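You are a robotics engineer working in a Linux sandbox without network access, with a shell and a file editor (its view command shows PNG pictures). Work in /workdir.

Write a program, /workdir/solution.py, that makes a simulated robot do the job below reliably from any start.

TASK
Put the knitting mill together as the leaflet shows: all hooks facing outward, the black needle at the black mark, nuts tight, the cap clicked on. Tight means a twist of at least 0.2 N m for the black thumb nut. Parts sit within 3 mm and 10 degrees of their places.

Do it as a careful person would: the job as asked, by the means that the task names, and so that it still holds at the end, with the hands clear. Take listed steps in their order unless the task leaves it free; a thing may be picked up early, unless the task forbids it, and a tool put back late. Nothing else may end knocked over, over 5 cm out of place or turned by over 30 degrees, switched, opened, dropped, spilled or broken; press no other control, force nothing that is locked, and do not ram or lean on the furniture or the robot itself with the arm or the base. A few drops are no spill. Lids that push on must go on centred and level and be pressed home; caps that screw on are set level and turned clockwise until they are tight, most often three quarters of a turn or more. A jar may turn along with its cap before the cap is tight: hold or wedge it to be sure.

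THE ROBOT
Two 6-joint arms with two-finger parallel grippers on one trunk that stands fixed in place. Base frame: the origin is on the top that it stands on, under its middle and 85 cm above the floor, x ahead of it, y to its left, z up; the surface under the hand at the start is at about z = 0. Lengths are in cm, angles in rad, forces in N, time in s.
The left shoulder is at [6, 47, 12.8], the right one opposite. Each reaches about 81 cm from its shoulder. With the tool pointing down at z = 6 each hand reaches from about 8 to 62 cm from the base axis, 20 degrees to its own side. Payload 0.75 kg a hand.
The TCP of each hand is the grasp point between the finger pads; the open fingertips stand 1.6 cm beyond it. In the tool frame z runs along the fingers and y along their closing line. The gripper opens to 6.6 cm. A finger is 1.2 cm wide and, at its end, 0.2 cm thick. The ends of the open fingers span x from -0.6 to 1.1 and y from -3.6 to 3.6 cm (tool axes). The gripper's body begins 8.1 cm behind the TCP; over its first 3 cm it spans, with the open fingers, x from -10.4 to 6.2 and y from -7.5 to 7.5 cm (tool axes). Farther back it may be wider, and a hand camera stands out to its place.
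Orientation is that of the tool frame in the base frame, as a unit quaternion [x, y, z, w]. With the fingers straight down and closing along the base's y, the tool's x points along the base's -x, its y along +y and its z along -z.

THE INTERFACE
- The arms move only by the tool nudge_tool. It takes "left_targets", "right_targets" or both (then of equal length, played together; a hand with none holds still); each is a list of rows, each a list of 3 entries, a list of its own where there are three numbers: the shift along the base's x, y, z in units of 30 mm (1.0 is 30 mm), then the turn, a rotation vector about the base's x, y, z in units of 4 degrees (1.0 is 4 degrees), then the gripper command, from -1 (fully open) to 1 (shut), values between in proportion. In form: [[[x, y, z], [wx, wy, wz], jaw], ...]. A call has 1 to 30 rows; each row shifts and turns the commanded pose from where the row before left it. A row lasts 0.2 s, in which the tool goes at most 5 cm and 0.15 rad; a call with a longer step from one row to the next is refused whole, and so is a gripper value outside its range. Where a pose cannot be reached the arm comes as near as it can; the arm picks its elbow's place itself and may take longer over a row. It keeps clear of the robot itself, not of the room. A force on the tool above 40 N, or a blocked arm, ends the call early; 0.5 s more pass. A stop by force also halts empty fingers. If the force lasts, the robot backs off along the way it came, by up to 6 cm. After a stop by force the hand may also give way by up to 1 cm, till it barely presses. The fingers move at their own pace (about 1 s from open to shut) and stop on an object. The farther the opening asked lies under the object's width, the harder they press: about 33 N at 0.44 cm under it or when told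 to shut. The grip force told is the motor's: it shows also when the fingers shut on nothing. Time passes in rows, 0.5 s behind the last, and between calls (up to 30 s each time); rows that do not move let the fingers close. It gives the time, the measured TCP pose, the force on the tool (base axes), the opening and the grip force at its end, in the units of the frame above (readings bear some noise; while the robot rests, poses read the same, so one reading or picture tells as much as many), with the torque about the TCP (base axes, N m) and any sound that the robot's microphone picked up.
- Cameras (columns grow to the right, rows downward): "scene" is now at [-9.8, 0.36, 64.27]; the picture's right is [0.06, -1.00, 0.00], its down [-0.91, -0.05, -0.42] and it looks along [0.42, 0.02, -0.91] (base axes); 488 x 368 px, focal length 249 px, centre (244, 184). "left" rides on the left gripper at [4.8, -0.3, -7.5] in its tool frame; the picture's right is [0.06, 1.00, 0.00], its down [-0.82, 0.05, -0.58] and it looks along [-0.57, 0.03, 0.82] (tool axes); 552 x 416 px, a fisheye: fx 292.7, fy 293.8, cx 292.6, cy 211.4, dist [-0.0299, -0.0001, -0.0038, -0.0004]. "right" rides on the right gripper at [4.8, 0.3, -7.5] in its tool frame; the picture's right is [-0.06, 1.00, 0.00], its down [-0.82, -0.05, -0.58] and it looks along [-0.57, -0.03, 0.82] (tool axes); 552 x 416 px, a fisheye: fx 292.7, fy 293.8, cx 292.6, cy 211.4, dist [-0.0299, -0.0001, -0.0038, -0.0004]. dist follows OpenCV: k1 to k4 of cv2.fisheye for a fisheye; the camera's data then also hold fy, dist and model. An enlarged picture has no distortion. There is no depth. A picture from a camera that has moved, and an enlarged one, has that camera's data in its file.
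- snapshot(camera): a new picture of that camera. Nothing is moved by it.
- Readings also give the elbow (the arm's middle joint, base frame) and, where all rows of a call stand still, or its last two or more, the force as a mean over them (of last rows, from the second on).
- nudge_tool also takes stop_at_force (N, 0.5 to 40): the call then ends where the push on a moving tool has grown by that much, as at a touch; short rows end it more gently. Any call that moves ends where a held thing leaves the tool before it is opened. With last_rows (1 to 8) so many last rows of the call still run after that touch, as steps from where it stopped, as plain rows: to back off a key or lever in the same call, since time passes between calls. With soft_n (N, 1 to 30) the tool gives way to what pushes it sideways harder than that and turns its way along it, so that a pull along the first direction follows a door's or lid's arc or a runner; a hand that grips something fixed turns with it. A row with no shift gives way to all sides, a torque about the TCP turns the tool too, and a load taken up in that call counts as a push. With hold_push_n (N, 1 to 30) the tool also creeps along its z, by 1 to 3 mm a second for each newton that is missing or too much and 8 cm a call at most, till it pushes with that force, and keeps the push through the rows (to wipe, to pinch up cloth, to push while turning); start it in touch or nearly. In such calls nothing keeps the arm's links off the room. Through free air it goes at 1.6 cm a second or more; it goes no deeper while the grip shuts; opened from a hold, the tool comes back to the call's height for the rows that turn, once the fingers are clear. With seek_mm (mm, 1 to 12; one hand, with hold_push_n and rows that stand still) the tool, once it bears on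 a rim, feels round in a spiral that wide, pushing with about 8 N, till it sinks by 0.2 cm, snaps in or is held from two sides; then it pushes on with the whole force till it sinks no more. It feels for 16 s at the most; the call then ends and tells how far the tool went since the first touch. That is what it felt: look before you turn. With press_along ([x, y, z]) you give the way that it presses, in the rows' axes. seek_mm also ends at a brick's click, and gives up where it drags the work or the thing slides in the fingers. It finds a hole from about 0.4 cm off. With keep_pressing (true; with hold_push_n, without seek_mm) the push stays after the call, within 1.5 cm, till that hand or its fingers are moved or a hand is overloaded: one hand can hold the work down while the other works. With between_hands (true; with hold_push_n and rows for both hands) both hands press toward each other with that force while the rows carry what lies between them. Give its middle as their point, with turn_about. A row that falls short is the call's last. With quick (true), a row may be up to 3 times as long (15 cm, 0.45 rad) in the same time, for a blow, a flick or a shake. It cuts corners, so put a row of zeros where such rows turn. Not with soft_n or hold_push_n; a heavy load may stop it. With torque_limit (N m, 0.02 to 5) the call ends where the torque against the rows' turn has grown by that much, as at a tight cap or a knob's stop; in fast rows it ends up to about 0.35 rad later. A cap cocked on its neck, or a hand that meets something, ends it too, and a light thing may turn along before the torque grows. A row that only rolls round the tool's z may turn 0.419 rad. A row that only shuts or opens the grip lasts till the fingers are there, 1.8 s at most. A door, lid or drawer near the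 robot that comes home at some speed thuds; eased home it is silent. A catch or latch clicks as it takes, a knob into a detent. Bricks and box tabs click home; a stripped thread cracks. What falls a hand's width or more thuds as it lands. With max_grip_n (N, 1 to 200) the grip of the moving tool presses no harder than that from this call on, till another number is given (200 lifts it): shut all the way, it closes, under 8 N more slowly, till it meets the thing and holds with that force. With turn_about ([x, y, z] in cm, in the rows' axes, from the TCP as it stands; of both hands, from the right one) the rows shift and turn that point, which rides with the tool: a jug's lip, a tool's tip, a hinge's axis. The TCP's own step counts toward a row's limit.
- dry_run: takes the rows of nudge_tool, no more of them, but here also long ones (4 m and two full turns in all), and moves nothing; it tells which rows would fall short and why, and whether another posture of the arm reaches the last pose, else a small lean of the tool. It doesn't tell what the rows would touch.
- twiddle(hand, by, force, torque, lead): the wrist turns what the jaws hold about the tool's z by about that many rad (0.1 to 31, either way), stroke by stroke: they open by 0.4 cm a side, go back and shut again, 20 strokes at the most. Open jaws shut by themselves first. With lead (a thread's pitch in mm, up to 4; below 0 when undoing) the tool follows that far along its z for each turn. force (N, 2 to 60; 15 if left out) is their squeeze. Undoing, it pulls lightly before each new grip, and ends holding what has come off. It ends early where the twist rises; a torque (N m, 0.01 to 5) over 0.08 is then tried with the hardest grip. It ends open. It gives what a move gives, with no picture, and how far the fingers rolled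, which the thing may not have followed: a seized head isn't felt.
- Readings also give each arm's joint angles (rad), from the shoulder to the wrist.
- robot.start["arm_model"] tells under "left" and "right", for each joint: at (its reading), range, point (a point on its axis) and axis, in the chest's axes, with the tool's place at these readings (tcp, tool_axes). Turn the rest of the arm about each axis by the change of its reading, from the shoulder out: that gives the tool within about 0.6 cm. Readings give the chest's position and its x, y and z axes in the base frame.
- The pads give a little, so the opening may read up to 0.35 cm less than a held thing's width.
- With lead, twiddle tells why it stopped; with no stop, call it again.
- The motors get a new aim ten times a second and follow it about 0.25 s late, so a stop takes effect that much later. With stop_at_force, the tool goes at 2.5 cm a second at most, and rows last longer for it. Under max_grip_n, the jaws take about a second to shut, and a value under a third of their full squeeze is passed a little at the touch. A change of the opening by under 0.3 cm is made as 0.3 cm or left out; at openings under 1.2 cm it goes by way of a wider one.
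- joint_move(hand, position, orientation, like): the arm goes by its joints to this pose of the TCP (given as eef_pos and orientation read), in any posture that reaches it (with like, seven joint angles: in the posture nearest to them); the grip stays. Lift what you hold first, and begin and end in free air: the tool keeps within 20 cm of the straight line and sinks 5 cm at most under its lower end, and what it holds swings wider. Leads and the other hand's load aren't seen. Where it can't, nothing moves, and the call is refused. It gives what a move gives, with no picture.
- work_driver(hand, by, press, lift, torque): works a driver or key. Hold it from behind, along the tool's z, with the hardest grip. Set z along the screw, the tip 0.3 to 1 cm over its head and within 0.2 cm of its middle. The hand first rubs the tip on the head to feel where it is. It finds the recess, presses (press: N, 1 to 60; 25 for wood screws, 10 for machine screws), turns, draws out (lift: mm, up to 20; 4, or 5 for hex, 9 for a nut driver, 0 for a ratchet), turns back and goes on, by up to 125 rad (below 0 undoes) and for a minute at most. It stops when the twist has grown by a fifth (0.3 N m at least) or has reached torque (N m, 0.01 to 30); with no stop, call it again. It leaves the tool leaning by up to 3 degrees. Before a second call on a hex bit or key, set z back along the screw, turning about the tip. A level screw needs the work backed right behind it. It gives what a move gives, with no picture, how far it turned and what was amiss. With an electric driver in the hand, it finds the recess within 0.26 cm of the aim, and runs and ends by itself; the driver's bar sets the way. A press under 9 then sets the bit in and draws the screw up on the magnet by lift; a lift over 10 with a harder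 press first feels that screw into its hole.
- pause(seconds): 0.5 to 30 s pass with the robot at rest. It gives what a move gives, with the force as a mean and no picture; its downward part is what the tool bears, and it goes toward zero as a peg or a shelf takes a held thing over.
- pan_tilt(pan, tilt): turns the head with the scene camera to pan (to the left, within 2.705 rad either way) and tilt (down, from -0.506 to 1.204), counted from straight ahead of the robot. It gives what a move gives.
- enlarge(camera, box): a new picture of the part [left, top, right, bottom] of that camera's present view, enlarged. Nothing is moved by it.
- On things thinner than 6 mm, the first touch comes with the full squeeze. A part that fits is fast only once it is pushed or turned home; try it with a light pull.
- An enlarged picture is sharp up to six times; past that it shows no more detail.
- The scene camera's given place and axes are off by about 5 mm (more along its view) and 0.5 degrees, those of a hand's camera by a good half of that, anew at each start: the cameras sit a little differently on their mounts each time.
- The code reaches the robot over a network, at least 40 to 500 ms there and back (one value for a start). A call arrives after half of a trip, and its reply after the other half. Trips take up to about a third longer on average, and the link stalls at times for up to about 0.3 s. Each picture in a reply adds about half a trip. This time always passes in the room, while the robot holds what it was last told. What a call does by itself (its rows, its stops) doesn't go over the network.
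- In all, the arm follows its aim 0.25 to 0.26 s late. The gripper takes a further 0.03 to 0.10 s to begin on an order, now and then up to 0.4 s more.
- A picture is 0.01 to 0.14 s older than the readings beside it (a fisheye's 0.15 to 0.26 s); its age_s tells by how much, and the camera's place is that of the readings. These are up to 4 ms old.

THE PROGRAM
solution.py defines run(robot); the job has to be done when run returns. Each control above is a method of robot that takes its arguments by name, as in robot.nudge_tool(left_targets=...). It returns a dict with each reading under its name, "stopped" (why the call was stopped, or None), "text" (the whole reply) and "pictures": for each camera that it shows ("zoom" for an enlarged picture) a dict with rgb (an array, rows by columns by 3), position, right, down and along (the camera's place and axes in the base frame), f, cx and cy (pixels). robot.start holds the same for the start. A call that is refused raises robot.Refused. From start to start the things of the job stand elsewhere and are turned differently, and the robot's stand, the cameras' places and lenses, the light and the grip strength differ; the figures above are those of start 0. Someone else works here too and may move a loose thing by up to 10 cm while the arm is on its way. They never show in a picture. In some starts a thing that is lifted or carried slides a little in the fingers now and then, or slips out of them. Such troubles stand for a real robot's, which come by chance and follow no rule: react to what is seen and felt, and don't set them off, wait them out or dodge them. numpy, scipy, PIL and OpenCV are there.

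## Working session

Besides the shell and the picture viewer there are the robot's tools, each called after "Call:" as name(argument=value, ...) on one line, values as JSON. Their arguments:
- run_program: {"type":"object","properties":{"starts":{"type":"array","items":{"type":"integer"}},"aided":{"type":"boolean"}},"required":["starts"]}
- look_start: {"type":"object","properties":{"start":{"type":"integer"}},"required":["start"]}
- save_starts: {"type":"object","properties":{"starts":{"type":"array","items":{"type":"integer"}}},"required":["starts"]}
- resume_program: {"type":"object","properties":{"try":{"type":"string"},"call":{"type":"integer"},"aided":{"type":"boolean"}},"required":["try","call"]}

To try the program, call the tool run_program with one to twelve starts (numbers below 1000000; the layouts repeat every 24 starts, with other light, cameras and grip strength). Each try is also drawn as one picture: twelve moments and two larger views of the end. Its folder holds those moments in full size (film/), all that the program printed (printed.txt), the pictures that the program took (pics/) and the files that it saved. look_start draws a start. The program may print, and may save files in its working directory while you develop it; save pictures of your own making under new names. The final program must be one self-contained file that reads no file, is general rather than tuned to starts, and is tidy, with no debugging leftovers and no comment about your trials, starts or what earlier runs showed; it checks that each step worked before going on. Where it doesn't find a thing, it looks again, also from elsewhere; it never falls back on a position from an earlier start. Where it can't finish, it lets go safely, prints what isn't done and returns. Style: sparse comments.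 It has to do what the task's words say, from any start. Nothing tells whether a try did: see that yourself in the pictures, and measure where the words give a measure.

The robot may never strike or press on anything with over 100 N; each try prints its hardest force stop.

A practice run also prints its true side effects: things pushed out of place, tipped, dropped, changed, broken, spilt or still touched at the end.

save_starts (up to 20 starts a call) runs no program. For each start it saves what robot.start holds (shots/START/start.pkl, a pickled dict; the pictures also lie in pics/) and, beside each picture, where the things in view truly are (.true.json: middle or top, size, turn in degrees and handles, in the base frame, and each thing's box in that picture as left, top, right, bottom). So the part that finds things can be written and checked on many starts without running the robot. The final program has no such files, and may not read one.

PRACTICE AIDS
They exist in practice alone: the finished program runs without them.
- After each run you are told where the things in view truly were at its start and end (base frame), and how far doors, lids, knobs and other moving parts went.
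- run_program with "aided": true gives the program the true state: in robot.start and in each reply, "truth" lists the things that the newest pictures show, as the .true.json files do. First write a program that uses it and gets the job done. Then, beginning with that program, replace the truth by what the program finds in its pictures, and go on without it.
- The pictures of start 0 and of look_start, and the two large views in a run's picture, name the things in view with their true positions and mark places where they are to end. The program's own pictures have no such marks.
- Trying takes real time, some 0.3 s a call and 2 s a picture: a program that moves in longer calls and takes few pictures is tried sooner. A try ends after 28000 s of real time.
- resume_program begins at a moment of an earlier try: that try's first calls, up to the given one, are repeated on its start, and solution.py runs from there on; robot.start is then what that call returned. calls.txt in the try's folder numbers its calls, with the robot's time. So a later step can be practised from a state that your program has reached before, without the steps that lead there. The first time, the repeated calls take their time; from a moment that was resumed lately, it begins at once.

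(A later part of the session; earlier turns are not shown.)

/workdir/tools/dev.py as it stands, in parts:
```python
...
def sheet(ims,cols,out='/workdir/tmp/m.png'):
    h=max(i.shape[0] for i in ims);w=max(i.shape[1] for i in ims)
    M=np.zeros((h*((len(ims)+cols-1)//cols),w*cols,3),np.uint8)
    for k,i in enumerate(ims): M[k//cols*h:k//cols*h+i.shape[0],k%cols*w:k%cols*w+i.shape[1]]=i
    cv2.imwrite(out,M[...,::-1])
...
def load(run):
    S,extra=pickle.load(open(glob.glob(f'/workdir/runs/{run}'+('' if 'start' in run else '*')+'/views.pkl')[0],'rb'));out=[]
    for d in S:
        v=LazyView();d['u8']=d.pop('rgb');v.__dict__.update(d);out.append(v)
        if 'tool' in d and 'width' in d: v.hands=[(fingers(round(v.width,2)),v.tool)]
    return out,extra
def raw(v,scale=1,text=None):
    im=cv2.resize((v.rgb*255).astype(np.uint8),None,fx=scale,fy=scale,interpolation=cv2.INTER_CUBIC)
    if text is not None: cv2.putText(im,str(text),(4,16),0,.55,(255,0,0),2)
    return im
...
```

View /workdir/tmp/m.png

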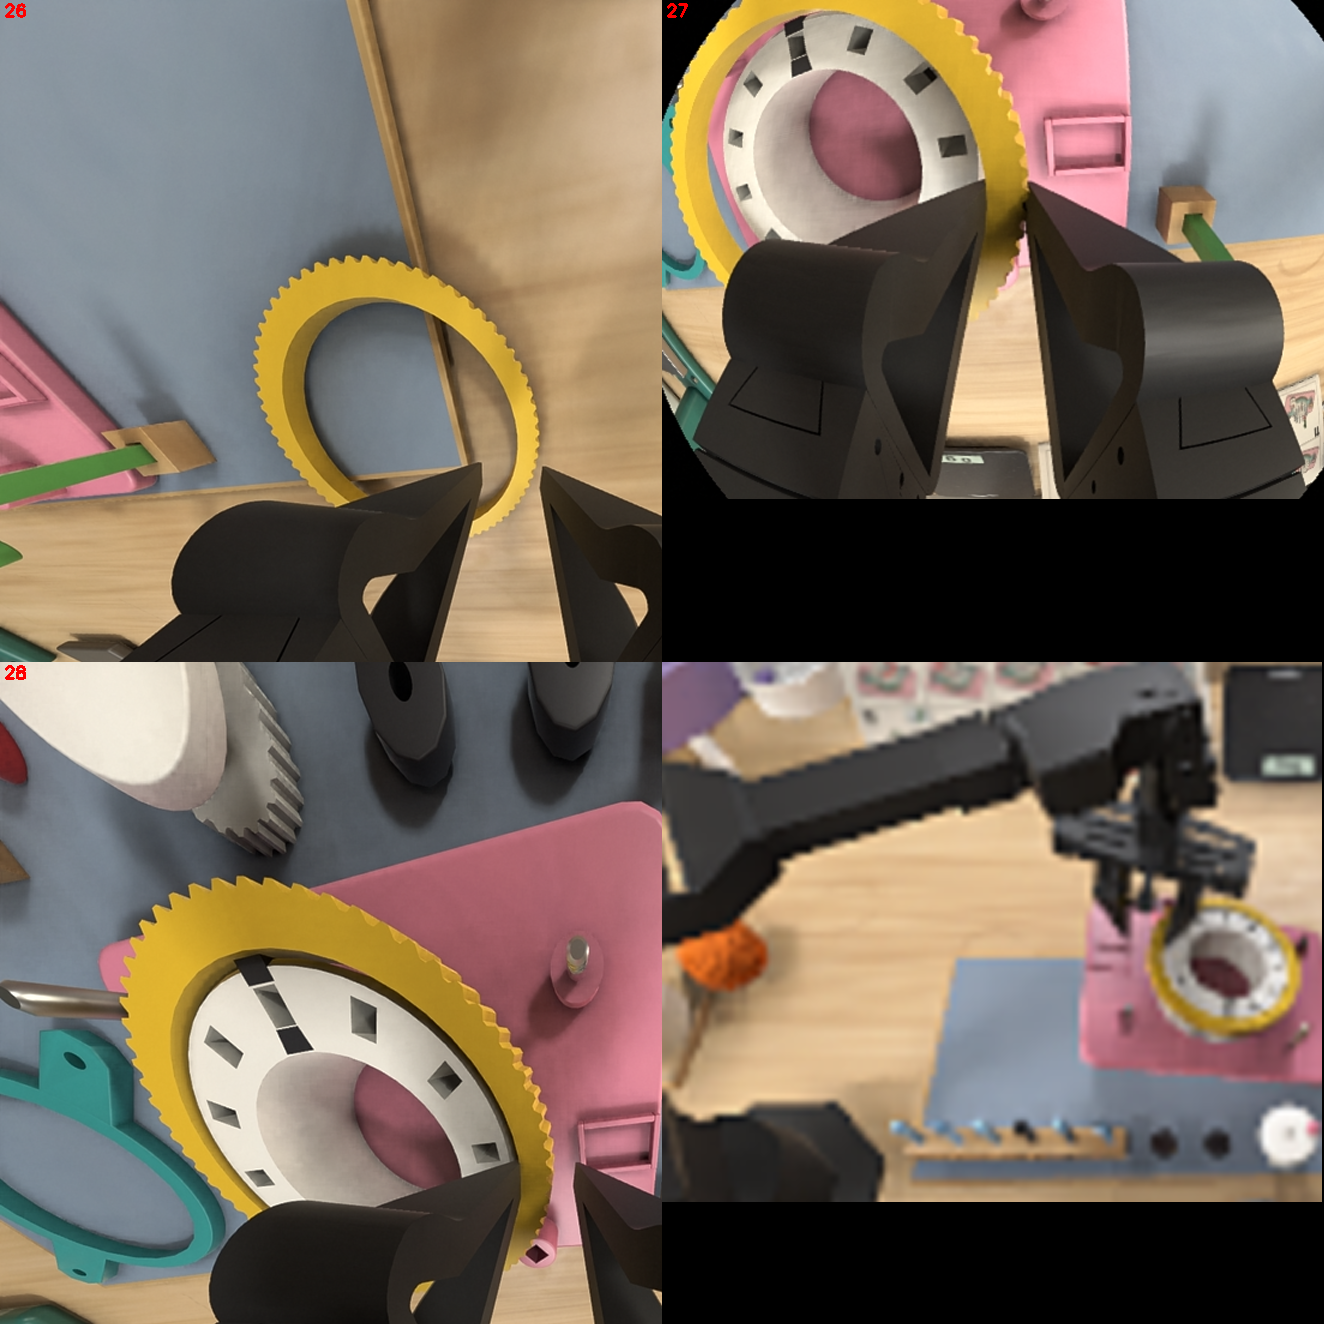

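```bash
cd /workdir; cat > tmp/y.py <<'E'
import glob,re
for f in sorted(glob.glob('runs/0[34]*_start*/log.txt')):
    L=open(f).read().split('# ck ')
    for b in L:
        if b.startswith('seat 0') and 'check' in b:
            w=re.findall(r'width ([\d.]+) \[(.*?)\]',b)
            ih=re.findall(r'in hand \S+ \S+ \[(.*?)\]',b)
            lo=re.findall(r'lower (\S+) \[(.*?)\] \[(.*?)\]',b)
            ch=re.findall(r'check \S+ \S+ \S+ \[(.*?)\]',b)
            if not(w and lo and ch): continue
            print(f[5:17],'grasp dz',w[0][1].split()[2],'hand',ih[-1].split()[2],' '.join('%s:%s(%s)'%(a,b_.split()[2],c.split(',')[2].strip()) for a,b_,c in lo[-3:]),'check',ch[-1].split()[2])
E
python3 tmp/y.py | tail -70
```

```text
030_start11/ grasp dz -2.1 hand -0.1 4.60:46.4(4.7) 4.25:41.6(5.3) 3.95:40.6(8.9) check 1.1
030_start12/ grasp dz -1.1 hand -0.5 4.60:45.(4.4) 4.25:41.6(3.4) 3.95:38.5(5.4) check 3.3
030_start13/ grasp dz 0. hand -0.7 4.60:46.4(2.6) 4.25:43.9(3.5) 3.95:40.9(2.7) check 1.5
030_start15/ grasp dz -0.7 hand -2.4 4.60:45.8(4.5) 4.25:42.8(5.0) 3.95:39.6(4.4) check 3.7
030_start16/ grasp dz -1.4 hand -0.5 4.60:43.8(-0.2) 4.25:43.2(-0.6) 3.95:41.1(10.0) check 2.8
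030_start17/ grasp dz -1. hand -0.3 4.60:46.1(1.6) 4.25:44.(4.6) 3.95:40.8(5.8) check 7.
030_start18/ grasp dz -1.6 hand -1. 4.60:45.3(4.7) 4.25:41.8(4.1) 3.95:38.2(5.5) check 50.5
030_start19/ grasp dz -0.7 hand 0.4 4.60:45.9(4.1) 4.25:42.6(3.8) 3.95:40.4(7.6) check 2.9
030_start28/ grasp dz -0.2 hand -0.7 4.60:46.7(4.4) 4.25:42.7(4.8) 3.95:40.6(4.1) check 3.7
030_start31/ grasp dz -0.2 hand 0.7 4.60:47.1(6.1) 4.25:43.(5.0) 3.95:41.3(6.8) check 3.9
035_start11/ grasp dz -0.7 hand -0.6 4.60:46.7(4.2) 4.25:42.3(4.6) 3.95:41.1(6.8) check 2.9
035_start19/ grasp dz -0.5 hand -2.7 4.60:46.(4.7) 4.25:45.1(0.5) 3.95:39.4(2.2) check 1.1
035_start28/ grasp dz 0.1 hand -1. 4.60:47.2(3.5) 4.25:44.(3.8) 3.95:41.1(4.5) check 3.6
035_start9/l grasp dz -0.3 hand 0.7 4.60:47.3(6.7) 4.25:42.(6.2) 3.95:40.5(9.7) check 3.4
036_start1/l grasp dz -1.4 hand -2.3 4.60:46.2(4.5) 4.25:41.4(4.2) 3.95:39.2(3.2) check 2.6
036_start16/ grasp dz 0. hand 0.4 4.60:46.7(5.0) 4.25:41.7(2.6) 3.95:39.8(7.4) check 2.3
036_start2/l grasp dz -1. hand -0.5 4.60:46.6(4.3) 4.25:42.6(4.4) 3.95:40.8(4.1) check 1.6
036_start4/l grasp dz -0.9 hand 0.6 4.60:47.5(4.3) 4.25:42.9(8.4) 3.95:43.1(15.8) check 0.9
037_start10/ grasp dz -0.6 hand 0.4 4.60:47.2(3.4) 4.25:43.2(2.7) 3.95:41.1(4.9) check 0.4
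037_start13/ grasp dz -0.9 hand 0.3 4.60:45.8(4.5) 4.25:42.3(3.7) 3.95:40.5(6.8) check 2.6
037_start6/l grasp dz -0.2 hand -4.7 4.60:47.8(3.5) 4.25:44.3(4.4) 3.95:40.2(4.0) check 1.8
038_start24/ grasp dz -1. hand -0.8 4.60:47.4(5.2) 4.25:44.2(3.7) 3.95:41.1(4.6) check 1.4
038_start25/ grasp dz -0.4 hand -1.4 4.60:45.1(1.9) 4.25:42.5(4.9) 3.95:40.1(4.3) check 0.3
038_start26/ grasp dz -0.7 hand -1.5 4.60:43.8(0.6) 4.25:43.6(0.5) 3.95:40.4(9.4) check 5.8
038_start27/ grasp dz -0.5 hand -1.1 4.60:45.(2.7) 4.25:43.(4.2) 3.95:39.2(4.8) check 4.5
038_start28/ grasp dz 0.6 hand -1.5 4.60:46.6(4.7) 4.25:44.9(0.0) 3.95:40.5(4.7) check 0.7
038_start29/ grasp dz -1.7 hand 0.5 4.60:46.(4.5) 4.25:42.7(6.9) 3.95:42.(10.0) check 2.3
038_start30/ grasp dz -1.3 hand 0.9 4.60:46.6(5.0) 4.25:42.5(5.8) 3.95:41.4(9.6) check 4.
038_start32/ grasp dz -1. hand -1.5 4.60:48.2(4.4) 4.25:45.7(3.9) 3.95:42.8(5.1) check 3.4
038_start33/ grasp dz -1.3 hand 0.2 4.60:43.9(4.9) 4.25:42.2(8.4) 3.95:41.2(11.5) check 1.8
038_start34/ grasp dz -0.6 hand 0.1 4.60:45.9(4.9) 4.25:41.6(3.9) 3.95:40.2(8.9) check 1.3
038_start35/ grasp dz -0.3 hand -0.8 4.60:45.9(4.4) 4.25:43.7(5.4) 3.95:41.2(8.6) check 5.7
038_start36/ grasp dz -0.6 hand -1.7 4.60:46.3(5.3) 4.25:42.5(4.4) 3.95:39.4(-0.7) check 7.5
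043_start31/ grasp dz -0.6 hand 0.4 4.60:45.2(-0.1) 4.25:43.1(5.0) 3.95:40.2(7.0) check 2.5
043_start37/ grasp dz -0.3 hand -1. 4.60:47.(4.5) 4.25:44.(3.3) 3.95:40.2(4.1) check 3.6
043_start38/ grasp dz -0.8 hand -0.7 4.60:45.7(4.9) 4.25:41.(3.0) 3.95:40.9(-1.9) check 3.6
043_start39/ grasp dz -0.2 hand -1. 4.60:46.4(5.4) 4.25:41.8(4.8) 3.95:40.5(2.3) check 4.3
043_start40/ grasp dz -1.2 hand -1.3 4.60:45.(3.6) 4.25:41.5(6.2) 3.95:37.6(5.0) check 47.
043_start41/ grasp dz 0. hand -1.1 4.60:46.4(3.5) 4.25:43.6(4.3) 3.95:40.7(4.5) check 1.4
043_start42/ grasp dz -0.4 hand -1. 4.60:45.6(5.4) 4.25:41.(3.2) 3.95:38.9(7.1) check 3.1
043_start43/ grasp dz -1. hand -1.1 4.60:47.6(4.3) 4.25:44.7(4.5) 3.95:40.9(4.5) check 0.5
043_start49/ grasp dz 0.3 hand -1. 4.60:46.1(4.2) 4.25:42.2(4.9) 3.95:39.(4.9) check 5.6
043_start53/ grasp dz -0.9 hand 0.7 4.60:46.5(3.8) 4.25:43.(4.5) 3.95:40.(6.3) check 0.6
046_start48/ grasp dz -0.8 hand -1.1 4.60:46.8(6.6) 4.25:44.6(4.8) 3.95:40.1(5.2) check 6.9
046_start50/ grasp dz -0.4 hand -1.7 4.60:45.9(2.5) 4.25:42.7(3.3) 3.95:40.2(3.7) check 0.4
046_start51/ grasp dz 1. hand 0.1 4.60:43.2(1.9) 4.25:40.6(-0.6) 3.95:39.5(6.2) check 2.3
046_start52/ grasp dz -0.3 hand 0.4 4.60:47.1(3.9) 4.25:43.(5.1) 3.95:40.2(5.1) check 2.2
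046_start54/ grasp dz 0.1 hand -1. 4.60:45.5(2.9) 4.25:43.(3.8) 3.95:39.4(4.5) check 5.
046_start55/ grasp dz -0. hand 0.2 4.60:47.8(5.8) 4.25:43.3(5.7) 3.95:40.6(5.8) check 1.4
046_start56/ grasp dz 0.3 hand -0.6 4.60:48.(4.4) 4.25:44.4(3.1) 3.95:41.5(4.7) check 5.4
046_start57/ grasp dz -0.5 hand 0.6 4.60:45.6(4.9) 4.25:42.2(4.2) 3.95:40.6(8.5) check 1.4
046_start58/ grasp dz -1.6 hand 0.9 4.60:45.6(3.8) 4.25:42.5(6.9) 3.95:41.(8.8) check 3.9
046_start59/ grasp dz -1.2 hand -0.2 4.60:46.8(5.3) 4.25:43.(4.3) 3.95:41.(6.8) check 1.9
046_start60/ grasp dz -1.9 hand -0.2 4.60:44.5(1.8) 4.25:42.6(3.8) 3.95:38.1(0.9) check 50.7
046_start61/ grasp dz 0.7 hand -0.8 4.60:45.5(3.5) 4.25:41.9(3.8) 3.95:37.7(3.9) check 5.
```

```bash
cd /workdir; grep -n "^!!\|^==\|spot blue\|inspect\|^blue\|rival\|rack" runs/046_start51/log.txt | cut -c1-170 | sed -n '/== 15/,$p' | head -90
```

```text
1601:== 15 blue needle right cost 1.06 t 2212.3 call 1176  yaw/lean [(0, 0), (-33, 0)]
1604:  inspect 0.25 0.43 0.95 [ 0.   0.4  0.3  0.   0.1 -0.5]
1605:!! the blue needle is not where it was t 2221.0 call 1178 [[], []]
1609:  track 0.64 [-0.  0. -0. -0.  0.  0.]
1627:  rack 0.71 [11.64 23.48] 
1629:  rack 0.75 [ 11.44 -22.92] u
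1645:== 15 blue needle right cost 2.48 t 2231.9 call 1193  yaw/lean [(180, 0), (147, 0)]
1648:  inspect 0.28 0.45 0.97 [-1.1  0.3 -0.3  0.3  0.7 -1.3]
1649:!! the blue needle is not where it was t 2254.0 call 1196 [[], []]
1653:  track 0.64 [-0.  0. -0. -0.  0. -0.]
1671:  rack 0.71 [11.64 23.48] 
1673:  rack 0.74 [ 11.44 -22.92] u
1689:== 15 blue needle right cost 2.86 t 2269.0 call 1212  yaw/lean [(0, 0), (-33, 0)]
1692:  inspect 0.27 0.45 0.94 [-0.   0.2  0.3  0.   0.1 -0.5]
1693:!! the blue needle is not where it was t 2289.4 call 1214 [[], []]
1697:  track 0.64 [ 0. -0. -0. -0.  0. -0.]
1715:  rack 0.71 [11.64 23.48] 
1717:  rack 0.75 [ 11.44 -22.92] u
1733:== 15 blue needle right cost 4.28 t 2300.3 call 1229  yaw/lean [(180, 0), (147, 0)]
1736:  inspect 0.36 0.60 0.97 [ 0.   0.1  0.1  0.  -0.3 -0. ]
1737:!! the blue needle is not where it was t 2326.9 call 1232 [[], []]
1741:  track 0.65 [ 0.  0. -0. -0.  0.  0.]
1759:  rack 0.71 [11.64 23.48] 
1761:  rack 0.74 [ 11.44 -22.92] u
1777:== 15 blue needle right cost 4.66 t 2342.2 call 1248  yaw/lean [(0, 0), (-33, 0)]
1780:  inspect 0.26 0.45 0.95 [-0.2  0.4  0.4  0.1  0.2 -0.2]
1781:!! the blue needle is not where it was t 2364.7 call 1250 [[], []]
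1785:  track 0.64 [-0. -0. -0. -0.  0. -0.]
1803:  rack 0.71 [11.64 23.48] 
1805:  rack 0.75 [ 11.44 -22.92] u
1821:== 15 blue needle right cost 4.33 t 2375.6 call 1265 staged yaw/lean [(90, 40), (45, 40)]
1824:  inspect 0.41 0.69 0.83 [-0.2 -0.1 -0.1 -0.2 -0.   0.4]
1838:== 15 blue needle right cost 1.06 t 2455.6 call 1282  yaw/lean [(-45, 0), (-33, 0)]
1841:  inspect 0.02 0.00 0.99 [-0.  0. -0.  0.  0. -0.]
1842:!! the blue needle is not where it was t 2462.7 call 1284 [[], []]
1846:  track 0.65 [ 0. -0. -0. -0.  0. -0.]
1864:  rack 0.79 [ 11.44 -22.92] 
1866:  rack 0.71 [11.64 23.48] 
1878:  spot blue needle 0.81 [ 29.21 -29.05   4.41]
1883:blue needle [ 311.3 -290.6    9.     0.1    0.3  144.4]
1885:== 15 blue needle right cost 2.49 t 2472.8 call 1299  yaw/lean [(141, 0), (147, 0)]
1888:  inspect 0.02 0.00 0.99 [ 0.1  0.1  0.   0.2 -0.1  0. ]
1889:!! the blue needle is not where it was t 2497.8 call 1301 [[], []]
1893:  track 0.65 [ 0.  0. -0. -0.  0.  0.]
1911:  rack 0.79 [ 11.44 -22.92] 
1913:  rack 0.71 [11.64 23.48] 
1925:  spot blue needle 0.81 [ 29.21 -29.05   4.42]
1930:blue needle [ 311.2 -290.6    9.     0.1    0.3  144.3]
1932:== 15 blue needle right cost 2.30 t 2511.3 call 1316 staged yaw/lean [(51, 40), (90, 40)]
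1935:  inspect 0.04 0.00 0.99 [ 0.   0.1  0.   0.2 -0.1  0. ]
1936:!! the blue needle is not where it was t 2543.1 call 1318 [[], []]
1940:  track 0.65 [-0.  0. -0. -0.  0. -0.]
1958:  rack 0.79 [ 11.44 -22.92] 
1960:  rack 0.71 [11.64 23.48] 
1972:  spot blue needle 0.80 [ 29.47 -29.27   4.31]
1977:blue needle [ 307.2 -287.9    9.    -0.3    0.   -35.6]
```

```bash
cd /workdir; grep -n "gain" runs/046_start51/log.txt; grep -A3 "^==" runs/046_start51/log.txt | grep "^==\|inspect\|\[.*needle\]" | cut -c1-110 | sed -n 1,200p | paste - - - | cut -c1-200 | head -50; cat src/b_vision.py
```

```text
46:  gain [0.99 1.   0.97] [1.01 1.   0.96]
61:  gain [1. 1. 1.] [1.01 1.   0.96]
65:  leaning 0.70 against 0.71
108:  leaning 0.77 against 0.77
130:  leaning 0.84 against 0.84
1840:  leaning 0.06 against 0.02
1887:  leaning 0.05 against 0.02
1934:  leaning 0.08 against 0.04
== 0 yellow gear ring left cost 0.29 t 127.7 call 49  yaw/lean [(-30, 1), (-10, 0)]	  inspect 0.71 0.35 0.91 [ 1.8  3.1  3.3  2.4 -1.1 -0. ]	== 0 yellow gear ring left cost 0.32 t 152.2 call 72  yaw/l
  inspect 0.78 0.42 0.95 [ 0.9  1.3 -0.1 -0.   0.4 -0. ]	== 1 teal clamp ring right cost 0.57 t 205.0 call 92  yaw/lean [(130, 0), (120, 0)]	  inspect 0.84 0.57 0.95 [-1.2  1.5  1.   0.1  0.5  0.1]
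== 2 black thumb nut right cost 0.59 t 260.4 call 118  yaw/lean [(75, 0), (75, 0)]	  inspect 0.82 0.55 0.98 [ 0.2  0.4 -0.2 -0.9  0.5 -0.2]	== 3 black thumb nut left cost 0.06 t 625.5 call 315  yaw/le
  inspect 0.82 0.56 0.97 [ 0.1  0.8 -0.2  1.3  0.4 -0.2]	== 4 black needle left cost 0.68 t 894.7 call 455  yaw/lean [(0, 0), (-3, 0)]	   [69 black needle]
  inspect 0.67 0.59 0.88 [-0.2  0.5  0.4  0.   0.2  0.6]	== 5 blue needle right cost 0.62 t 943.5 call 482  yaw/lean [(0, 0), (27, 0)]	   [73 blue needle]
  inspect 0.24 0.37 0.93 [-1.2  0.7  0.  -0.1  0.3  0.3]	== 5 blue needle right cost 2.38 t 964.4 call 504  yaw/lean [(180, 0), (-153, 0)]	   [84 blue needle]
  inspect 0.40 0.61 0.98 [-0.1  0.2  0.1 -0.3 -0.2 -0.6]	== 5 blue needle right cost 2.42 t 1004.3 call 527  yaw/lean [(0, 0), (27, 0)]	   [95 blue needle]
  inspect 0.28 0.44 0.95 [-0.4  0.1  0.1 -0.3 -0.1  0.2]	== 5 blue needle right cost 0.63 t 1034.1 call 548  yaw/lean [(0, 0), (27, 0)]	   [106 blue needle]
  inspect 0.25 0.41 0.92 [-0.9  0.4  0.1 -0.2  0.1 -0.3]	== 5 blue needle right cost 2.38 t 1065.1 call 571  yaw/lean [(180, 0), (-153, 0)]	   [117 blue needle]
  inspect 0.44 0.72 0.99 [-0.   0.4 -0.1 -0.3 -0.1 -0.2]	== 6 blue needle right cost 0.44 t 1123.3 call 593  yaw/lean [(0, 0), (57, 0)]	   [121 blue needle]
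  inspect 0.29 0.46 0.91 [-0.4  0.3  0.3 -0.2 -0.  -0.5]	== 6 blue needle right cost 2.24 t 1146.0 call 615  yaw/lean [(0, 0), (57, 0)]	   [132 blue needle]
  inspect 0.28 0.45 0.93 [-0.6  0.2 -0.  -0.3  0.2 -0.1]	== 6 blue needle right cost 2.36 t 1175.5 call 636  yaw/lean [(180, 0), (-123, 0)]	   [143 blue needle]
  inspect 0.41 0.64 0.94 [-0.3  0.4 -0.1 -0.3 -0.2 -0.3]	== 7 blue needle right cost 0.48 t 1238.5 call 662  yaw/lean [(0, 0), (87, 0)]	   [147 blue needle]
  inspect 0.21 0.34 0.95 [-0.6  0.6 -0.  -0.2  0.1  0.2]	== 7 blue needle right cost 1.83 t 1263.1 call 683  yaw/lean [(90, 50), (177, 50)]	   [158 blue needle]
  inspect 0.30 0.51 0.47 [-1.  -1.1 -1.9 -0.3 -0.   2.3]	== 7 blue needle right cost 2.28 t 1296.0 call 704  yaw/lean [(0, 0), (87, 0)]	   [169 blue needle]
  inspect 0.26 0.44 0.96 [-0.7  0.4 -0.  -0.1  0.   0.4]	== 7 blue needle right cost 2.42 t 1326.6 call 725  yaw/lean [(180, 0), (-93, 0)]	   [180 blue needle]
  inspect 0.43 0.71 0.99 [-0.1  0.5 -0.2 -0.2 -0.2 -0.2]	== 8 blue needle right cost 0.60 t 1399.8 call 753  yaw/lean [(0, 0), (117, 0)]	   [184 blue needle]
  inspect 0.29 0.49 0.95 [-0.6  0.9  0.2  0.1  0.  -0.3]	== 8 blue needle right cost 2.34 t 1418.1 call 770  yaw/lean [(180, 0), (-63, 0)]	   [195 blue needle]
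  inspect 0.43 0.72 0.94 [-0.3  0.6 -0.1 -0.1 -0.2 -0.1]	== 9 blue needle right cost 0.81 t 1480.5 call 793  yaw/lean [(0, 0), (147, 0)]	   [199 blue needle]
  inspect 0.27 0.45 0.96 [-0.2  0.5  0.3  0.   0.1 -0.3]	== 9 blue needle right cost 2.39 t 1497.4 call 810  yaw/lean [(180, 0), (-33, 0)]	   [210 blue needle]
  inspect 0.36 0.59 0.99 [-0.1  0.3 -0.   0.  -0.2 -0.5]	== 9 blue needle right cost 0.81 t 1534.9 call 830  yaw/lean [(0, 0), (147, 0)]	   [222 blue needle]
  inspect 0.27 0.46 0.94 [-0.2  0.8  0.4  0.1 -0.  -0.4]	== 9 blue needle right cost 2.39 t 1566.3 call 847  yaw/lean [(180, 0), (-33, 0)]	   [233 blue needle]
  inspect 0.33 0.54 0.96 [-0.4  0.4 -0.1 -0.  -0.1 -0.5]	== 9 blue needle left cost 1.21 t 1604.7 call 866  yaw/lean [(0, 0), (147, 0)]	   [244 blue needle]
  inspect 0.65 0.46 0.70 [-1.   0.4  0.2 -0.   0.5  1.6]	== 10 blue needle right cost 1.15 t 1663.8 call 888  yaw/lean [(0, 0), (177, 0)]	   [248 blue needle]
  inspect 0.29 0.50 0.94 [-0.3  0.4  0.2  0.   0.1 -0.1]	== 10 blue needle right cost 1.15 t 1692.3 call 907  yaw/lean [(0, 0), (177, 0)]	   [259 blue needle]
  inspect 0.26 0.45 0.93 [-0.1  0.5  0.3  0.   0.  -0.5]	== 10 blue needle left cost 1.17 t 1722.3 call 924  yaw/lean [(0, 0), (177, 0)]	   [270 blue needle]
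  inspect 0.76 0.68 0.68 [-0.4  0.3 -0.1 -0.   0.1  0.5]	== 11 blue needle right cost 1.20 t 1783.8 call 948  yaw/lean [(0, 0), (-153, 0)]	   [274 blue needle]
  inspect 0.27 0.45 0.95 [-0.3  0.4  0.4  0.1  0.1 -0.7]	== 11 blue needle right cost 1.21 t 1811.0 call 967  yaw/lean [(0, 0), (-153, 0)]	   [285 blue needle]
  inspect 0.27 0.46 0.90 [-0.1  0.4  0.3  0.  -0.  -0.7]	== 11 blue needle left cost 0.90 t 1841.2 call 985  yaw/lean [(0, 0), (-153, 0)]	   [297 blue needle]
  inspect 0.84 0.82 0.74 [-0.3  0.  -0.2  0.   0.2 -0.1]	== 12 blue needle right cost 1.48 t 1908.3 call 1013  yaw/lean [(0, 0), (-123, 0)]	   [301 blue needle]
  inspect 0.27 0.46 0.91 [-0.1  0.4  0.2  0.  -0.  -0.5]	== 12 blue needle right cost 1.48 t 1934.9 call 1032  yaw/lean [(0, 0), (-123, 0)]	   [312 blue needle]
  inspect 0.29 0.49 0.90 [-1.4  0.7  0.1  0.   0.2 -1.1]	== 12 blue needle left cost 0.75 t 1964.1 call 1049  yaw/lean [(0, 0), (-123, 0)]	   [323 blue needle]
  inspect 0.85 0.81 0.75 [-0.3  0.   0.1  0.   0.2 -0.1]	== 13 blue needle right cost 1.48 t 2027.2 call 1077  yaw/lean [(0, 0), (-93, 0)]	   [327 blue needle]
  inspect 0.28 0.48 0.96 [-0.2  0.5  0.4  0.1  0.  -0.3]	== 13 blue needle right cost 1.48 t 2051.1 call 1095  yaw/lean [(0, 0), (-93, 0)]	   [338 blue needle]
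  inspect 0.25 0.42 0.97 [-0.2  0.5 -0.2 -0.1  0.2  0.3]	== 13 blue needle left cost 0.52 t 2079.9 call 1112  yaw/lean [(0, 0), (-93, 0)]	   [349 blue needle]
  inspect 0.84 0.84 0.73 [-0.6 -0.1  0.1  0.   0.3 -0.1]	== 14 blue needle right cost 1.14 t 2134.4 call 1135  yaw/lean [(0, 0), (-63, 0)]	   [353 blue needle]
  inspect 0.28 0.46 0.96 [-0.2  0.5  0.3  0.1  0.1 -0.4]	== 14 blue needle right cost 2.42 t 2157.0 call 1153  yaw/lean [(180, 0), (117, 0)]	   [364 blue needle]
  inspect 0.43 0.71 0.98 [-0.2  0.3  0.  -0.  -0.2 -0.2]	== 15 blue needle right cost 1.06 t 2212.3 call 1176  yaw/lean [(0, 0), (-33, 0)]	   [368 blue needle]
  inspect 0.25 0.43 0.95 [ 0.   0.4  0.3  0.   0.1 -0.5]	== 15 blue needle right cost 2.48 t 2231.9 call 1193  yaw/lean [(180, 0), (147, 0)]	   [379 blue needle]
  inspect 0.28 0.45 0.97 [-1.1  0.3 -0.3  0.3  0.7 -1.3]	== 15 blue needle right cost 2.86 t 2269.0 call 1212  yaw/lean [(0, 0), (-33, 0)]	   [390 blue needle]
  inspect 0.27 0.45 0.94 [-0.   0.2  0.3  0.   0.1 -0.5]	== 15 blue needle right cost 4.28 t 2300.3 call 1229  yaw/lean [(180, 0), (147, 0)]	   [401 blue needle]
  inspect 0.36 0.60 0.97 [ 0.   0.1  0.1  0.  -0.3 -0. ]	== 15 blue needle right cost 4.66 t 2342.2 call 1248  yaw/lean [(0, 0), (-33, 0)]	   [412 blue needle]
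  inspect 0.26 0.45 0.95 [-0.2  0.4  0.4  0.1  0.2 -0.2]	== 15 blue needle right cost 4.33 t 2375.6 call 1265 staged yaw/lean [(90, 40), (45, 40)]	   [423 blue needle]
  inspect 0.41 0.69 0.83 [-0.2 -0.1 -0.1 -0.2 -0.   0.4]	== 15 blue needle right cost 1.06 t 2455.6 call 1282  yaw/lean [(-45, 0), (-33, 0)]	   [426 blue needle]
  inspect 0.02 0.00 0.99 [-0.  0. -0.  0.  0. -0.]	== 15 blue needle right cost 2.49 t 2472.8 call 1299  yaw/lean [(141, 0), (147, 0)]	   [438 blue needle]
  inspect 0.02 0.00 0.99 [ 0.1  0.1  0.   0.2 -0.1  0. ]	== 15 blue needle right cost 2.30 t 2511.3 call 1316 staged yaw/lean [(51, 40), (90, 40)]	   [450 blue needle]
  inspect 0.04 0.00 0.99 [ 0.   0.1  0.   0.2 -0.1  0. ]		
# ---------------------------------------------------------------- vision

# hue and its tolerance in degrees, the saturations where the colour begins and is sure, their change with hue
HUES = {"pink": (343, 22, 0.09, 0.15, 0), "red": (0, 14, 0.45, 0.62, 0), "orange": (22, 12, 0.5, 0.62, 0.02),
        "yellow": (48, 17, 0.37, 0.52, -0.02), "green": (108, 34, 0.17, 0.27, 0), "teal": (173, 19, 0.23, 0.36, 0),
        "wood": (32, 12, 0.15, 0.24, 0)}
GREY = np.array([0.93, 1.0, 1.065])  # the board's colour, to which each camera is balanced
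BLOOM = 0.4  # pixels by which the brighter side spreads over an edge, per unit of contrast


def ramp(v, low, high):
    return np.clip((v - low) / (high - low), 0, 1)


def likeness(colour, rgb, around=0.62):
    """How much each pixel looks like the colour, from 0 to 1, amid things as bright as around."""
    h, s, v = np.moveaxis(cv2.cvtColor(rgb.astype(np.float32), cv2.COLOR_RGB2HSV), -1, 0)
    if colour == "white":
        return ramp(v, 0.4, 0.65) * ramp(s, 0.3, 0.16)
    if colour == "black":
        return ramp(v / around, 0.8, 0.56) * ramp(s * v, 0.16, 0.08)
    if colour == "blue":
        return ramp(abs(h - 205), 34, 22) * ramp((rgb[..., 1] - rgb[..., 0]) / (v + 0.03), 0.09, 0.125) * ramp(v, 0.08, 0.18)
    hue, width, faint, sure, slope = HUES[colour]
    off = wrap(h - hue, 360)
    s = s - slope * off * (ramp(v, 0.95, 0.82) if colour == "orange" else 1)  # overexposed orange turns yellowish
    return ramp(abs(off), 1.3 * width, 0.8 * width) * ramp(s, faint, sure) * ramp(v, 0.08, 0.18)


class View:
    def __init__(self, picture, gain=1.0):
        self.rgb = np.minimum(np.asarray(picture["rgb"]) / 255 * gain, 1).astype(np.float32)
        axes = np.array([picture["right"], picture["down"], picture["along"]], float).T
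        self.T = pose(picture["position"], Rotation.from_matrix(axes).as_matrix())
        self.f = np.array([picture["f"], picture.get("fy", picture["f"])], float)
        self.c = np.array([picture["cx"], picture["cy"]], float) - 0.5
        self.dist = picture["dist"] if picture.get("model") == "fisheye" else None
        self.size = np.array(self.rgb.shape[1::-1])
        self.hands = []

    def stretch(self, angle):
        return 1 + sum(k * angle ** (2 * i + 2) for i, k in enumerate(self.dist))

    def project(self, P):
        Q = put(inv(self.T), P)
        if self.dist is None:
            return Q[..., :2] / np.maximum(Q[..., 2:], 1e-3) * self.f + self.c
        angle = np.minimum(np.arccos(np.clip(unit(Q)[..., 2:], -1, 1)), 1.5)
        return unit(Q[..., :2]) * angle * self.stretch(angle) * self.f + self.c

    def rays(self, uv):
        m = (np.asarray(uv, float) - self.c) / self.f
        if self.dist is None:
            d = np.concatenate([m, np.ones_like(m[..., :1])], -1)
        else:
            angle = r = np.linalg.norm(m, axis=-1, keepdims=True)
            for _ in range(6):
                angle = r / self.stretch(angle)
            d = np.concatenate([unit(m) * np.sin(angle), np.cos(angle)], -1)
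        return unit(d @ self.T[:3, :3].T)

    def on_plane(self, uv, z):
        d = self.rays(uv)
        return self.T[:3, 3] + d * (z - self.T[2, 3]) / np.minimum(d[..., 2:], -1e-3)

    def shows(self, uv, margin=3):
        inside = ((uv > margin) & (uv < self.size - 1 - margin)).all(-1)
        if self.dist is not None:
            inside &= np.linalg.norm((uv - self.c) / self.f, axis=-1) < 0.93
        return inside

    def box(self, P, zoom):
        """The part of the picture that holds the points, for an enlargement by zoom at most."""
        uv = self.project(np.atleast_2d(P))
        half = np.clip(0.6 * np.ptp(uv, axis=0).max() + 6, self.size / zoom / 2, self.size / 2)
        middle = np.clip((uv.min(0) + uv.max(0)) / 2, half, self.size - half)
        return np.r_[middle - half, middle + half].round().astype(int).tolist()

    def clear(self, P, things):
        """Which points are in the picture and not hidden."""
        rays = P - self.T[:3, 3]
        depth = cast(self.hands + things, self.T[:3, 3], unit(rays))[0]
        return self.shows(self.project(P)) & (depth > np.linalg.norm(rays, axis=1) - 0.1)

    def scale(self, P):
        """Pixels to the cm at a point."""
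        return self.f[0] / norm(P - self.T[:3, 3])

    def mask(self, colour):
        rgb = cv2.GaussianBlur(self.rgb, (0, 0), 0.7)
        if colour == "white":
            return ramp(rgb.min(2) / np.percentile(rgb.min(2), 99.5), 0.74, 0.88) * likeness(colour, rgb)
        if colour != "black":
            return likeness(colour, rgb)
        grey = ramp(np.ptp(rgb, axis=2) / (rgb.max(2) + 0.02), 0.36, 0.26) * (rgb.min(2) < 0.8)
        reach = 2.5 * self.f[0] / self.T[2, 3]
        weight = grey * rgb.max(2) ** 2 + 1e-3
        around = ndimage.uniform_filter(weight * rgb.max(2), 2 * reach) / ndimage.uniform_filter(weight, 2 * reach)
        return likeness(colour, rgb, np.maximum(around, 0.3))

    def sample(self, uv):
        uv = uv.astype(np.float32)
        return cv2.remap(self.rgb, uv[..., 0], uv[..., 1], cv2.INTER_CUBIC,
                         borderMode=cv2.BORDER_REPLICATE).clip(0, 1)


class Solid:
    """A convex body less some convex holes, with points strewn along its edges."""

    def __init__(self, corners, colour, holes=(), step=0.15, traced=True):
        self.corners = corners = np.asarray(corners, float)
        self.colour, self.holes, self.traced = colour, holes, traced
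        hull = ConvexHull(corners)
        self.planes = np.unique(hull.equations.round(5), axis=0)
        self.middle = (corners.min(0) + corners.max(0)) / 2
        self.radius = np.linalg.norm(corners - self.middle, axis=1).max()
        rows = []
        for i, others in enumerate(hull.neighbors):
            for k, j in enumerate(others):
                n, m = hull.equations[i, :3], hull.equations[j, :3]
                if j > i and n @ m < 0.9999:
                    a, b = corners[np.delete(hull.simplices[i], k)]
                    count = max(1, round(norm(b - a) / step))
                    rows += [(a + (b - a) * (t + 0.5) / count, (b - a) / count, n, m)
                             for t in range(count)]
        self.edges = np.array(rows)
        rims = [h.edges[abs(self.depth(h.edges[:, 0])) < 2e-3] for h in holes if h.traced]
        self.rims = np.concatenate(rims) if rims else self.edges[:0]

    def depth(self, P):
        return -(P @ self.planes[:, :3].T + self.planes[:, 3]).max(-1)

    def inset(self, P):
        """How far points lie within the outline, seen from above."""
        sides = self.planes[abs(self.planes[:, 2]) < 0.01]
        return -(P @ sides[:, :3].T + sides[:, 3]).max(-1)

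    def span(self, eye, rays):
        slope = rays @ self.planes[:, :3].T
        slope[abs(slope) < 1e-9] = 1e-9
        t = -(self.planes[:, :3] @ eye + self.planes[:, 3]) / slope
        return np.where(slope < 0, t, -1e9).max(1), np.where(slope > 0, t, 1e9).min(1)

    def hit(self, eye, rays):
        enter, leave = self.span(eye, rays)
        colours = np.full(len(rays), self.colour, object)
        for hole in self.holes:
            a, b = hole.span(eye, rays)
            through = (a < enter + 0.01) & (b > enter) & (b > a)
            enter = np.where(through, b, enter)
            colours[through] = hole.colour
        return np.where((enter < leave - 0.01) & (enter > 0), enter, np.inf), colours

    def outline(self, eye, creases=False):
        to_eye = eye - self.edges[:, 0]
        front = (self.edges[:, 2:] * to_eye[:, None]).sum(-1) > 0
        sharp = creases & front[:, 0] & ((self.edges[:, 2] * self.edges[:, 3]).sum(1) < 0.8)
        return np.concatenate([self.edges[sharp | (front[:, 0] != front[:, 1])], self.rims])[:, :2]


def cast(things, eye, rays):
    """Distance and colour of what each ray meets first among (solids, pose) pairs."""
    depth = np.full(len(rays), np.inf)
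    colours = np.full(len(rays), "", object)
    for solids, T in things:
        e, d = put(inv(T), eye), rays @ T[:3, :3]
        for solid in solids:
            v = solid.middle - e
            near = np.flatnonzero(v @ v - (d @ v) ** 2 < solid.radius ** 2)
            if len(near):
                t, c = solid.hit(e, d[near])
                first = t < depth[near]
                depth[near[first]], colours[near[first]] = t[first], c[first]
    return depth, colours


def contour(view, shape, T, others):
    """Outline points of the shape that the view should show, with the colours beside them."""
    eye = view.T[:3, 3]
    parts = [(s.outline(put(inv(T), eye)), s.colour) for s in shape if s.traced]
    edges = np.concatenate([e for e, _ in parts])
    own = np.concatenate([np.full(len(e), c, object) for e, c in parts])
    P, run = put(T, edges[:, 0]), edges[:, 1] @ T[:3, :3].T
    uv = view.project(P)
    length = np.linalg.norm(view.project(P + run) - uv, axis=1)
    keep = view.shows(uv) & (np.diff(np.floor(np.cumsum(length) / 2.5), prepend=0) > 0)
    local, P, run, own = edges[keep, 0], P[keep], run[keep], own[keep]
    distance = np.linalg.norm(P - eye, axis=1)
    ray = unit(P - eye)
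    side = unit(np.cross(ray, run)) * 1.3 / view.f[0]
    depth, colours = cast([(shape, T)] + list(others), eye,
                          unit(np.concatenate([ray, ray + side, ray - side])))
    (_, plus, minus), depth = colours.reshape(3, -1), depth.reshape(3, -1)
    keep = (depth[0] > distance - 0.12) & ((plus == own) != (minus == own))
    keep &= np.where(plus == own, depth[2], depth[1]) > distance - 0.5
    side[plus == own] *= -1
    uv = view.project(P)
    tangent = unit(view.project(P + 0.1 * run) - uv)
    normal = tangent[:, ::-1] * [1, -1]
    normal *= np.sign(((view.project(P + side * distance[:, None]) - uv) * normal).sum(1))[:, None]
    beyond = np.where(plus == own, minus, plus)
    return local[keep], uv[keep], normal[keep], own[keep], beyond[keep]


def find_edges(view, uv, normal, own, beyond, reach):
    """The best colour edge along each normal: its offset in pixels, weight and contrast."""
    steps = np.arange(-reach - 2.5, reach + 2.6, 0.5)
    line = uv[:, None] + normal[:, None] * steps[:, None]
    aside = normal[:, None, ::-1] * [1, -1]
    rgb = sum(view.sample(line + k * aside) for k in (-0.8, 0, 0.8)) / 3
    slope = np.linalg.norm(ndimage.gaussian_filter1d(rgb, 1.3, 1, order=1), axis=2)
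    like = np.zeros(slope.shape)
    for colour in set(own):
        like[own == colour] = likeness(colour, rgb[own == colour], rgb[own == colour].max((1, 2))[:, None] + 0.01)
    dark = beyond == "hole"
    light = rgb[dark].mean(2)
    like[dark] = ramp(light / (light.max(1, keepdims=True) + 1e-3), 0.45, 0.9)
    behind = np.zeros(slope.shape)
    for colour in set(beyond) & set(HUES):
        rows = (beyond == colour) & np.isin(own, ("blue", "black"))
        if rows.any():
            behind[rows] = -likeness(colour, rgb[rows])
    cool = ramp((rgb[..., 2] - rgb[..., 0]) / (rgb.max(2) + 0.03), 0, 0.16) * ((own == "blue") & (beyond != ""))[:, None]
    fall = np.max([np.maximum(a[:, 1:-9] - a[:, 9:-1], a[:, 3:-7] - a[:, 7:-3]) for a in (like, behind, cool)], 0)
    left, mid, right = slope[:, 4:-6], slope[:, 5:-5], slope[:, 6:-4]
    weight = ramp(fall, 0.1, 0.5) * ramp(mid, 0.008, 0.03) * ((mid >= left) & (mid > right))
    best = (weight * np.sqrt(mid) * np.exp(-(steps[5:-5] / reach) ** 2)).argmax(1)
    light = np.log(rgb.mean(2) + 0.05)
    a, b, c, w, contrast = (v[np.arange(len(uv)), best]
                            for v in (left, mid, right, weight, light[:, 1:-9] - light[:, 9:-1]))
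    return steps[5:-5][best] + 0.25 * (a - c) / np.minimum(a - 2 * b + c, -1e-6), w, contrast


def align(view, shape, T, others, reach=0.3):
    """The level shift that lays a shape's edges on the strongest in a view, and how far it stands out."""
    edges = np.concatenate([s.outline(put(inv(T), view.T[:3, 3]), True) for s in shape])
    P, run = put(T, edges[:, 0]), edges[:, 1] @ T[:3, :3].T
    clear = view.clear(P, [(shape, T)] + others)
    if clear.mean() < 0.25:
        return np.zeros(3), 0.0
    P, run, width = P[clear], run[clear], 0.025 * view.scale(P[0])
    normal = unit(view.project(P + 0.1 * run) - view.project(P))[:, ::-1] * [width, -width]
    steps = np.arange(-reach, reach + 0.01, 0.02)
    shifts = np.array([(x, y, 0) for x in steps for y in steps])
    uv = view.project(P + shifts[:, None])
    light = np.log(cv2.GaussianBlur(view.rgb, (0, 0), width) + 0.1)
    a, b = (cv2.remap(light, *np.moveaxis(np.float32(uv + k * normal), -1, 0), cv2.INTER_LINEAR) for k in (1, -1))
    score = np.sqrt(np.linalg.norm(a - b, axis=2)).mean(1)
    best = (score * np.exp(-(shifts ** 2).sum(1) / (1.4 * reach) ** 2)).argmax()
    return shifts[best], float(score[best] / np.median(score))


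def spread(shift, turn, axes=None, pivot=(0, 0, 0)):
    """Information matrix of a pose known to these cm and degrees along the axes, at a point off its origin."""
    sigma = np.r_[np.ones(3) * shift, np.ones(3) * turn * DEG]
    B = np.kron(np.eye(2), np.eye(3) if axes is None else axes[:3, :3])
    lever = np.eye(6)
    lever[:3, 3:] = np.cross(np.eye(3), pivot).T
    return lever.T @ B @ np.diag(sigma ** -2.0) @ B.T @ lever


class Fit:
    """The pose that lays a shape's outline on the edges in some views."""

    def __init__(self, views, shape, guess, prior, others=(), reaches=(7, 4, 2.5, 2), start=None):
        self.T = guess if start is None else start
        self.info, self.share, self.count, self.bloom = np.zeros((6, 6)), 0.0, 0.0, BLOOM
        for reach in reaches:
            found = []
            for view in views:
                local, uv, normal, own, beyond = contour(view, shape, self.T, view.hands + list(others))
                if len(uv):
                    offset, weight, contrast = find_edges(view, uv, normal, own, beyond, reach)
                    found.append((view, local, uv + normal * offset[:, None], normal, weight, contrast))
            if not found:
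                return
            self.settle(found, guess, prior, reach)
        self.found = found

    def settle(self, found, guess, prior, reach):
        weight, contrast = (np.concatenate([f[k] for f in found]) for k in (4, 5))
        for scale in np.maximum(reach * np.array([1.0, 0.6, 0.4, 0.3]), 0.7):
            J, miss = [], []
            for view, local, target, normal, _, _ in found:
                P = put(self.T, local)
                uv = view.project(P)
                g = np.stack([((view.project(P + 1e-3 * e) - uv) * normal).sum(1) for e in (X, Y, Z)], 1)
                J.append(1e3 * np.c_[g, np.cross(P - self.T[:3, 3], g)])
                miss.append(((target - uv) * normal).sum(1))
            J, miss = np.c_[np.concatenate(J), contrast], np.concatenate(miss) - self.bloom * contrast
            w = weight / (1 + (miss / scale) ** 2) ** 2
            trust = w / (0.6 + 0.12 * reach) ** 2
            H = J.T @ (J * trust[:, None])
            H[6, 6] += 25
            self.info = H[:6, :6] - np.outer(H[6, :6], H[6, :6]) / H[6, 6]
            H[:6, :6] += prior
            pull = J.T @ (miss * trust) + np.r_[prior @ gap(self.T, guess), 25 * (BLOOM - self.bloom)]
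            step = np.linalg.solve(H, pull)
            self.T, self.bloom = moved(self.T, step[:6]), self.bloom + step[6]
        self.count = float(w.sum())
        self.share = self.count / len(w)
```

```bash
cd /workdir; cat src/e_find.py | sed -n 1,80p; sed -n 47,61p runs/046_start51/log.txt; cat > tmp/v51.py <<'E'
exec(open('tools/dev.py').read())
V,_=load('046_start51')
ims=[raw(V[i],0.8,i) for i in (20,22,73,84,297,426)]
sheet(ims,3)
E
python3 tmp/v51.py
```

```text
# ---------------------------------------------------------------- finding things

def blobs(mask, least):
    labels, count = ndimage.label(mask)
    found = [np.argwhere(labels[s] == i + 1)[:, ::-1] + (s[1].start, s[0].start)
             for i, s in enumerate(ndimage.find_objects(labels))]
    return sorted((b for b in found if len(b) >= least), key=len, reverse=True)


def circle(P):
    fit = np.linalg.lstsq(np.c_[2 * P[:, :2], np.ones(len(P))], (P[:, :2] ** 2).sum(1), rcond=None)[0]
    return fit[:2], float(np.sqrt(abs(fit[2] + fit[:2] @ fit[:2])))


def spot_drum(view, yaw):
    """The mill's pose from the slots in a view, turned by less than 15 degrees from yaw."""
    light = cv2.GaussianBlur(view.rgb.min(2), (0, 0), 0.7)
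    top = SLOTS[0][2, 3]
    best = []
    for level in np.percentile(light, 98.5) * np.array([0.85, 0.75, 0.65]):
        white = (light > level) & (likeness("white", view.rgb) > 0.2)
        for ring in blobs(white, 400)[:5]:
            mask = np.zeros_like(white)
            mask[ring[:, 1], ring[:, 0]] = True
            spots = []
            for b in blobs(ndimage.binary_fill_holes(mask) & ~mask, 6):
                size = np.ptp(view.on_plane(b, top), axis=0).max()
                if 0.3 < size < 1.4 and light[b[:, 1], b[:, 0]].mean() < 0.8 * level:
                    spots.append(b.mean(0))
            while len(spots) > max(5, len(best)):
                P = view.on_plane(np.array(spots), top)
                middle, radius = circle(P)
                off = abs(np.linalg.norm(P[:, :2] - middle, axis=1) - radius)
                if off.max() < 0.25 and 4 < radius < 5.7:
                    best = spots
                    break
                spots.pop(off.argmax())
    if not best:
        return None
    P = view.on_plane(np.array(best), top)
    middle = circle(P)[0]
    angles = np.arctan2(*(P[:, :2] - middle).T[::-1]) - yaw
    twist = np.angle(np.exp(12j * angles).sum()) / 12
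    slots = np.array([SLOTS[k % 12][:3, 3] for k in np.round((angles - twist) / (30 * DEG)).astype(int)])
    guess = pose([*middle, 0], rot(Z * (yaw + twist)))
    prior = np.linalg.cholesky(spread(2, 5)).T * 0.3
    d = least_squares(lambda d: np.r_[(view.project(put(moved(guess, d), slots)) - best).ravel(), prior @ d],
                      np.zeros(6), loss="soft_l1", f_scale=0.3).x
    return moved(guess, d)


class Patch:
    """A square of a view, thinned out, on which poses of a part are tried."""

    def __init__(self, view, part, middle, others):
        half = 1.25 * part.radius * view.scale(middle)
        steps = np.linspace(-half, half, 64)
        uv = (view.project(middle) + np.stack(np.meshgrid(steps, steps), -1)).reshape(-1, 2)
        self.view, self.part, self.uv = view, part, uv[view.shows(uv, 0)]
        self.eye, self.rays = view.T[:3, 3], view.rays(self.uv)
        self.behind, known = cast(view.hands + list(others), self.eye, self.rays)
        x, y = self.uv.round().astype(int).T
        self.open = {colour: np.where(known == "hole", "black", known) != colour for colour in part.colours}
        self.seen = {colour: view.mask(colour)[y, x] * self.open[colour] for colour in part.colours}

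    def drawn(self, T):
        depth, colours = cast([(self.part.shape, T)], self.eye, self.rays)
        return {c: (colours == c) & (depth < self.behind) & self.open[c] for c in self.seen}

    def overlap(self, T):
        drawn = self.drawn(T)
        shared = sum(self.seen[c] @ drawn[c] for c in drawn)
        return shared / (sum(self.seen[c].sum() + drawn[c].sum() for c in drawn) - shared + 1)

    def cover(self, T):
        drawn = self.drawn(T)
        return sum(self.seen[c] @ drawn[c] for c in drawn) / (sum(d.sum() for d in drawn.values()) + 1)

    def rated(self, T, floor, uv):
        """The overlap and pose of the part, turned as T, when it rests at that height and shows about uv."""
   mill 0.57 n 394 [ 6.7 10.2  1.   1.3 -2.6 -2.9]
   [19 calib]
   mill 0.57 n 406 [ 0.2 -0.4 -0.1  0.   0.2  0.1]
   [20 calib]
   mill 0.61 n 430 [ 0.2 -0.6 -0.1  0.  -0.   0. ]
   [21 calib]
   mill 0.51 n 412 [-0.4  0.5 -0.3  0.   0.1  0. ]
   [22 calib]
   mill 0.55 n 397 [-0.5 -0.1 -0.1 -0.2 -0.1 -0.1]
   [23 calib]
   mill 0.47 n 161 [ 1.1 -1.1  2.5  0.   0.1 -0.1]
   [24 calib]
   mill 0.57 n 227 [ 0.4 -0.9  0.1 -0.2 -0.1  0.1]
   [25 calib]
  gain [1. 1. 1.] [1.01 1.   0.96]
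```

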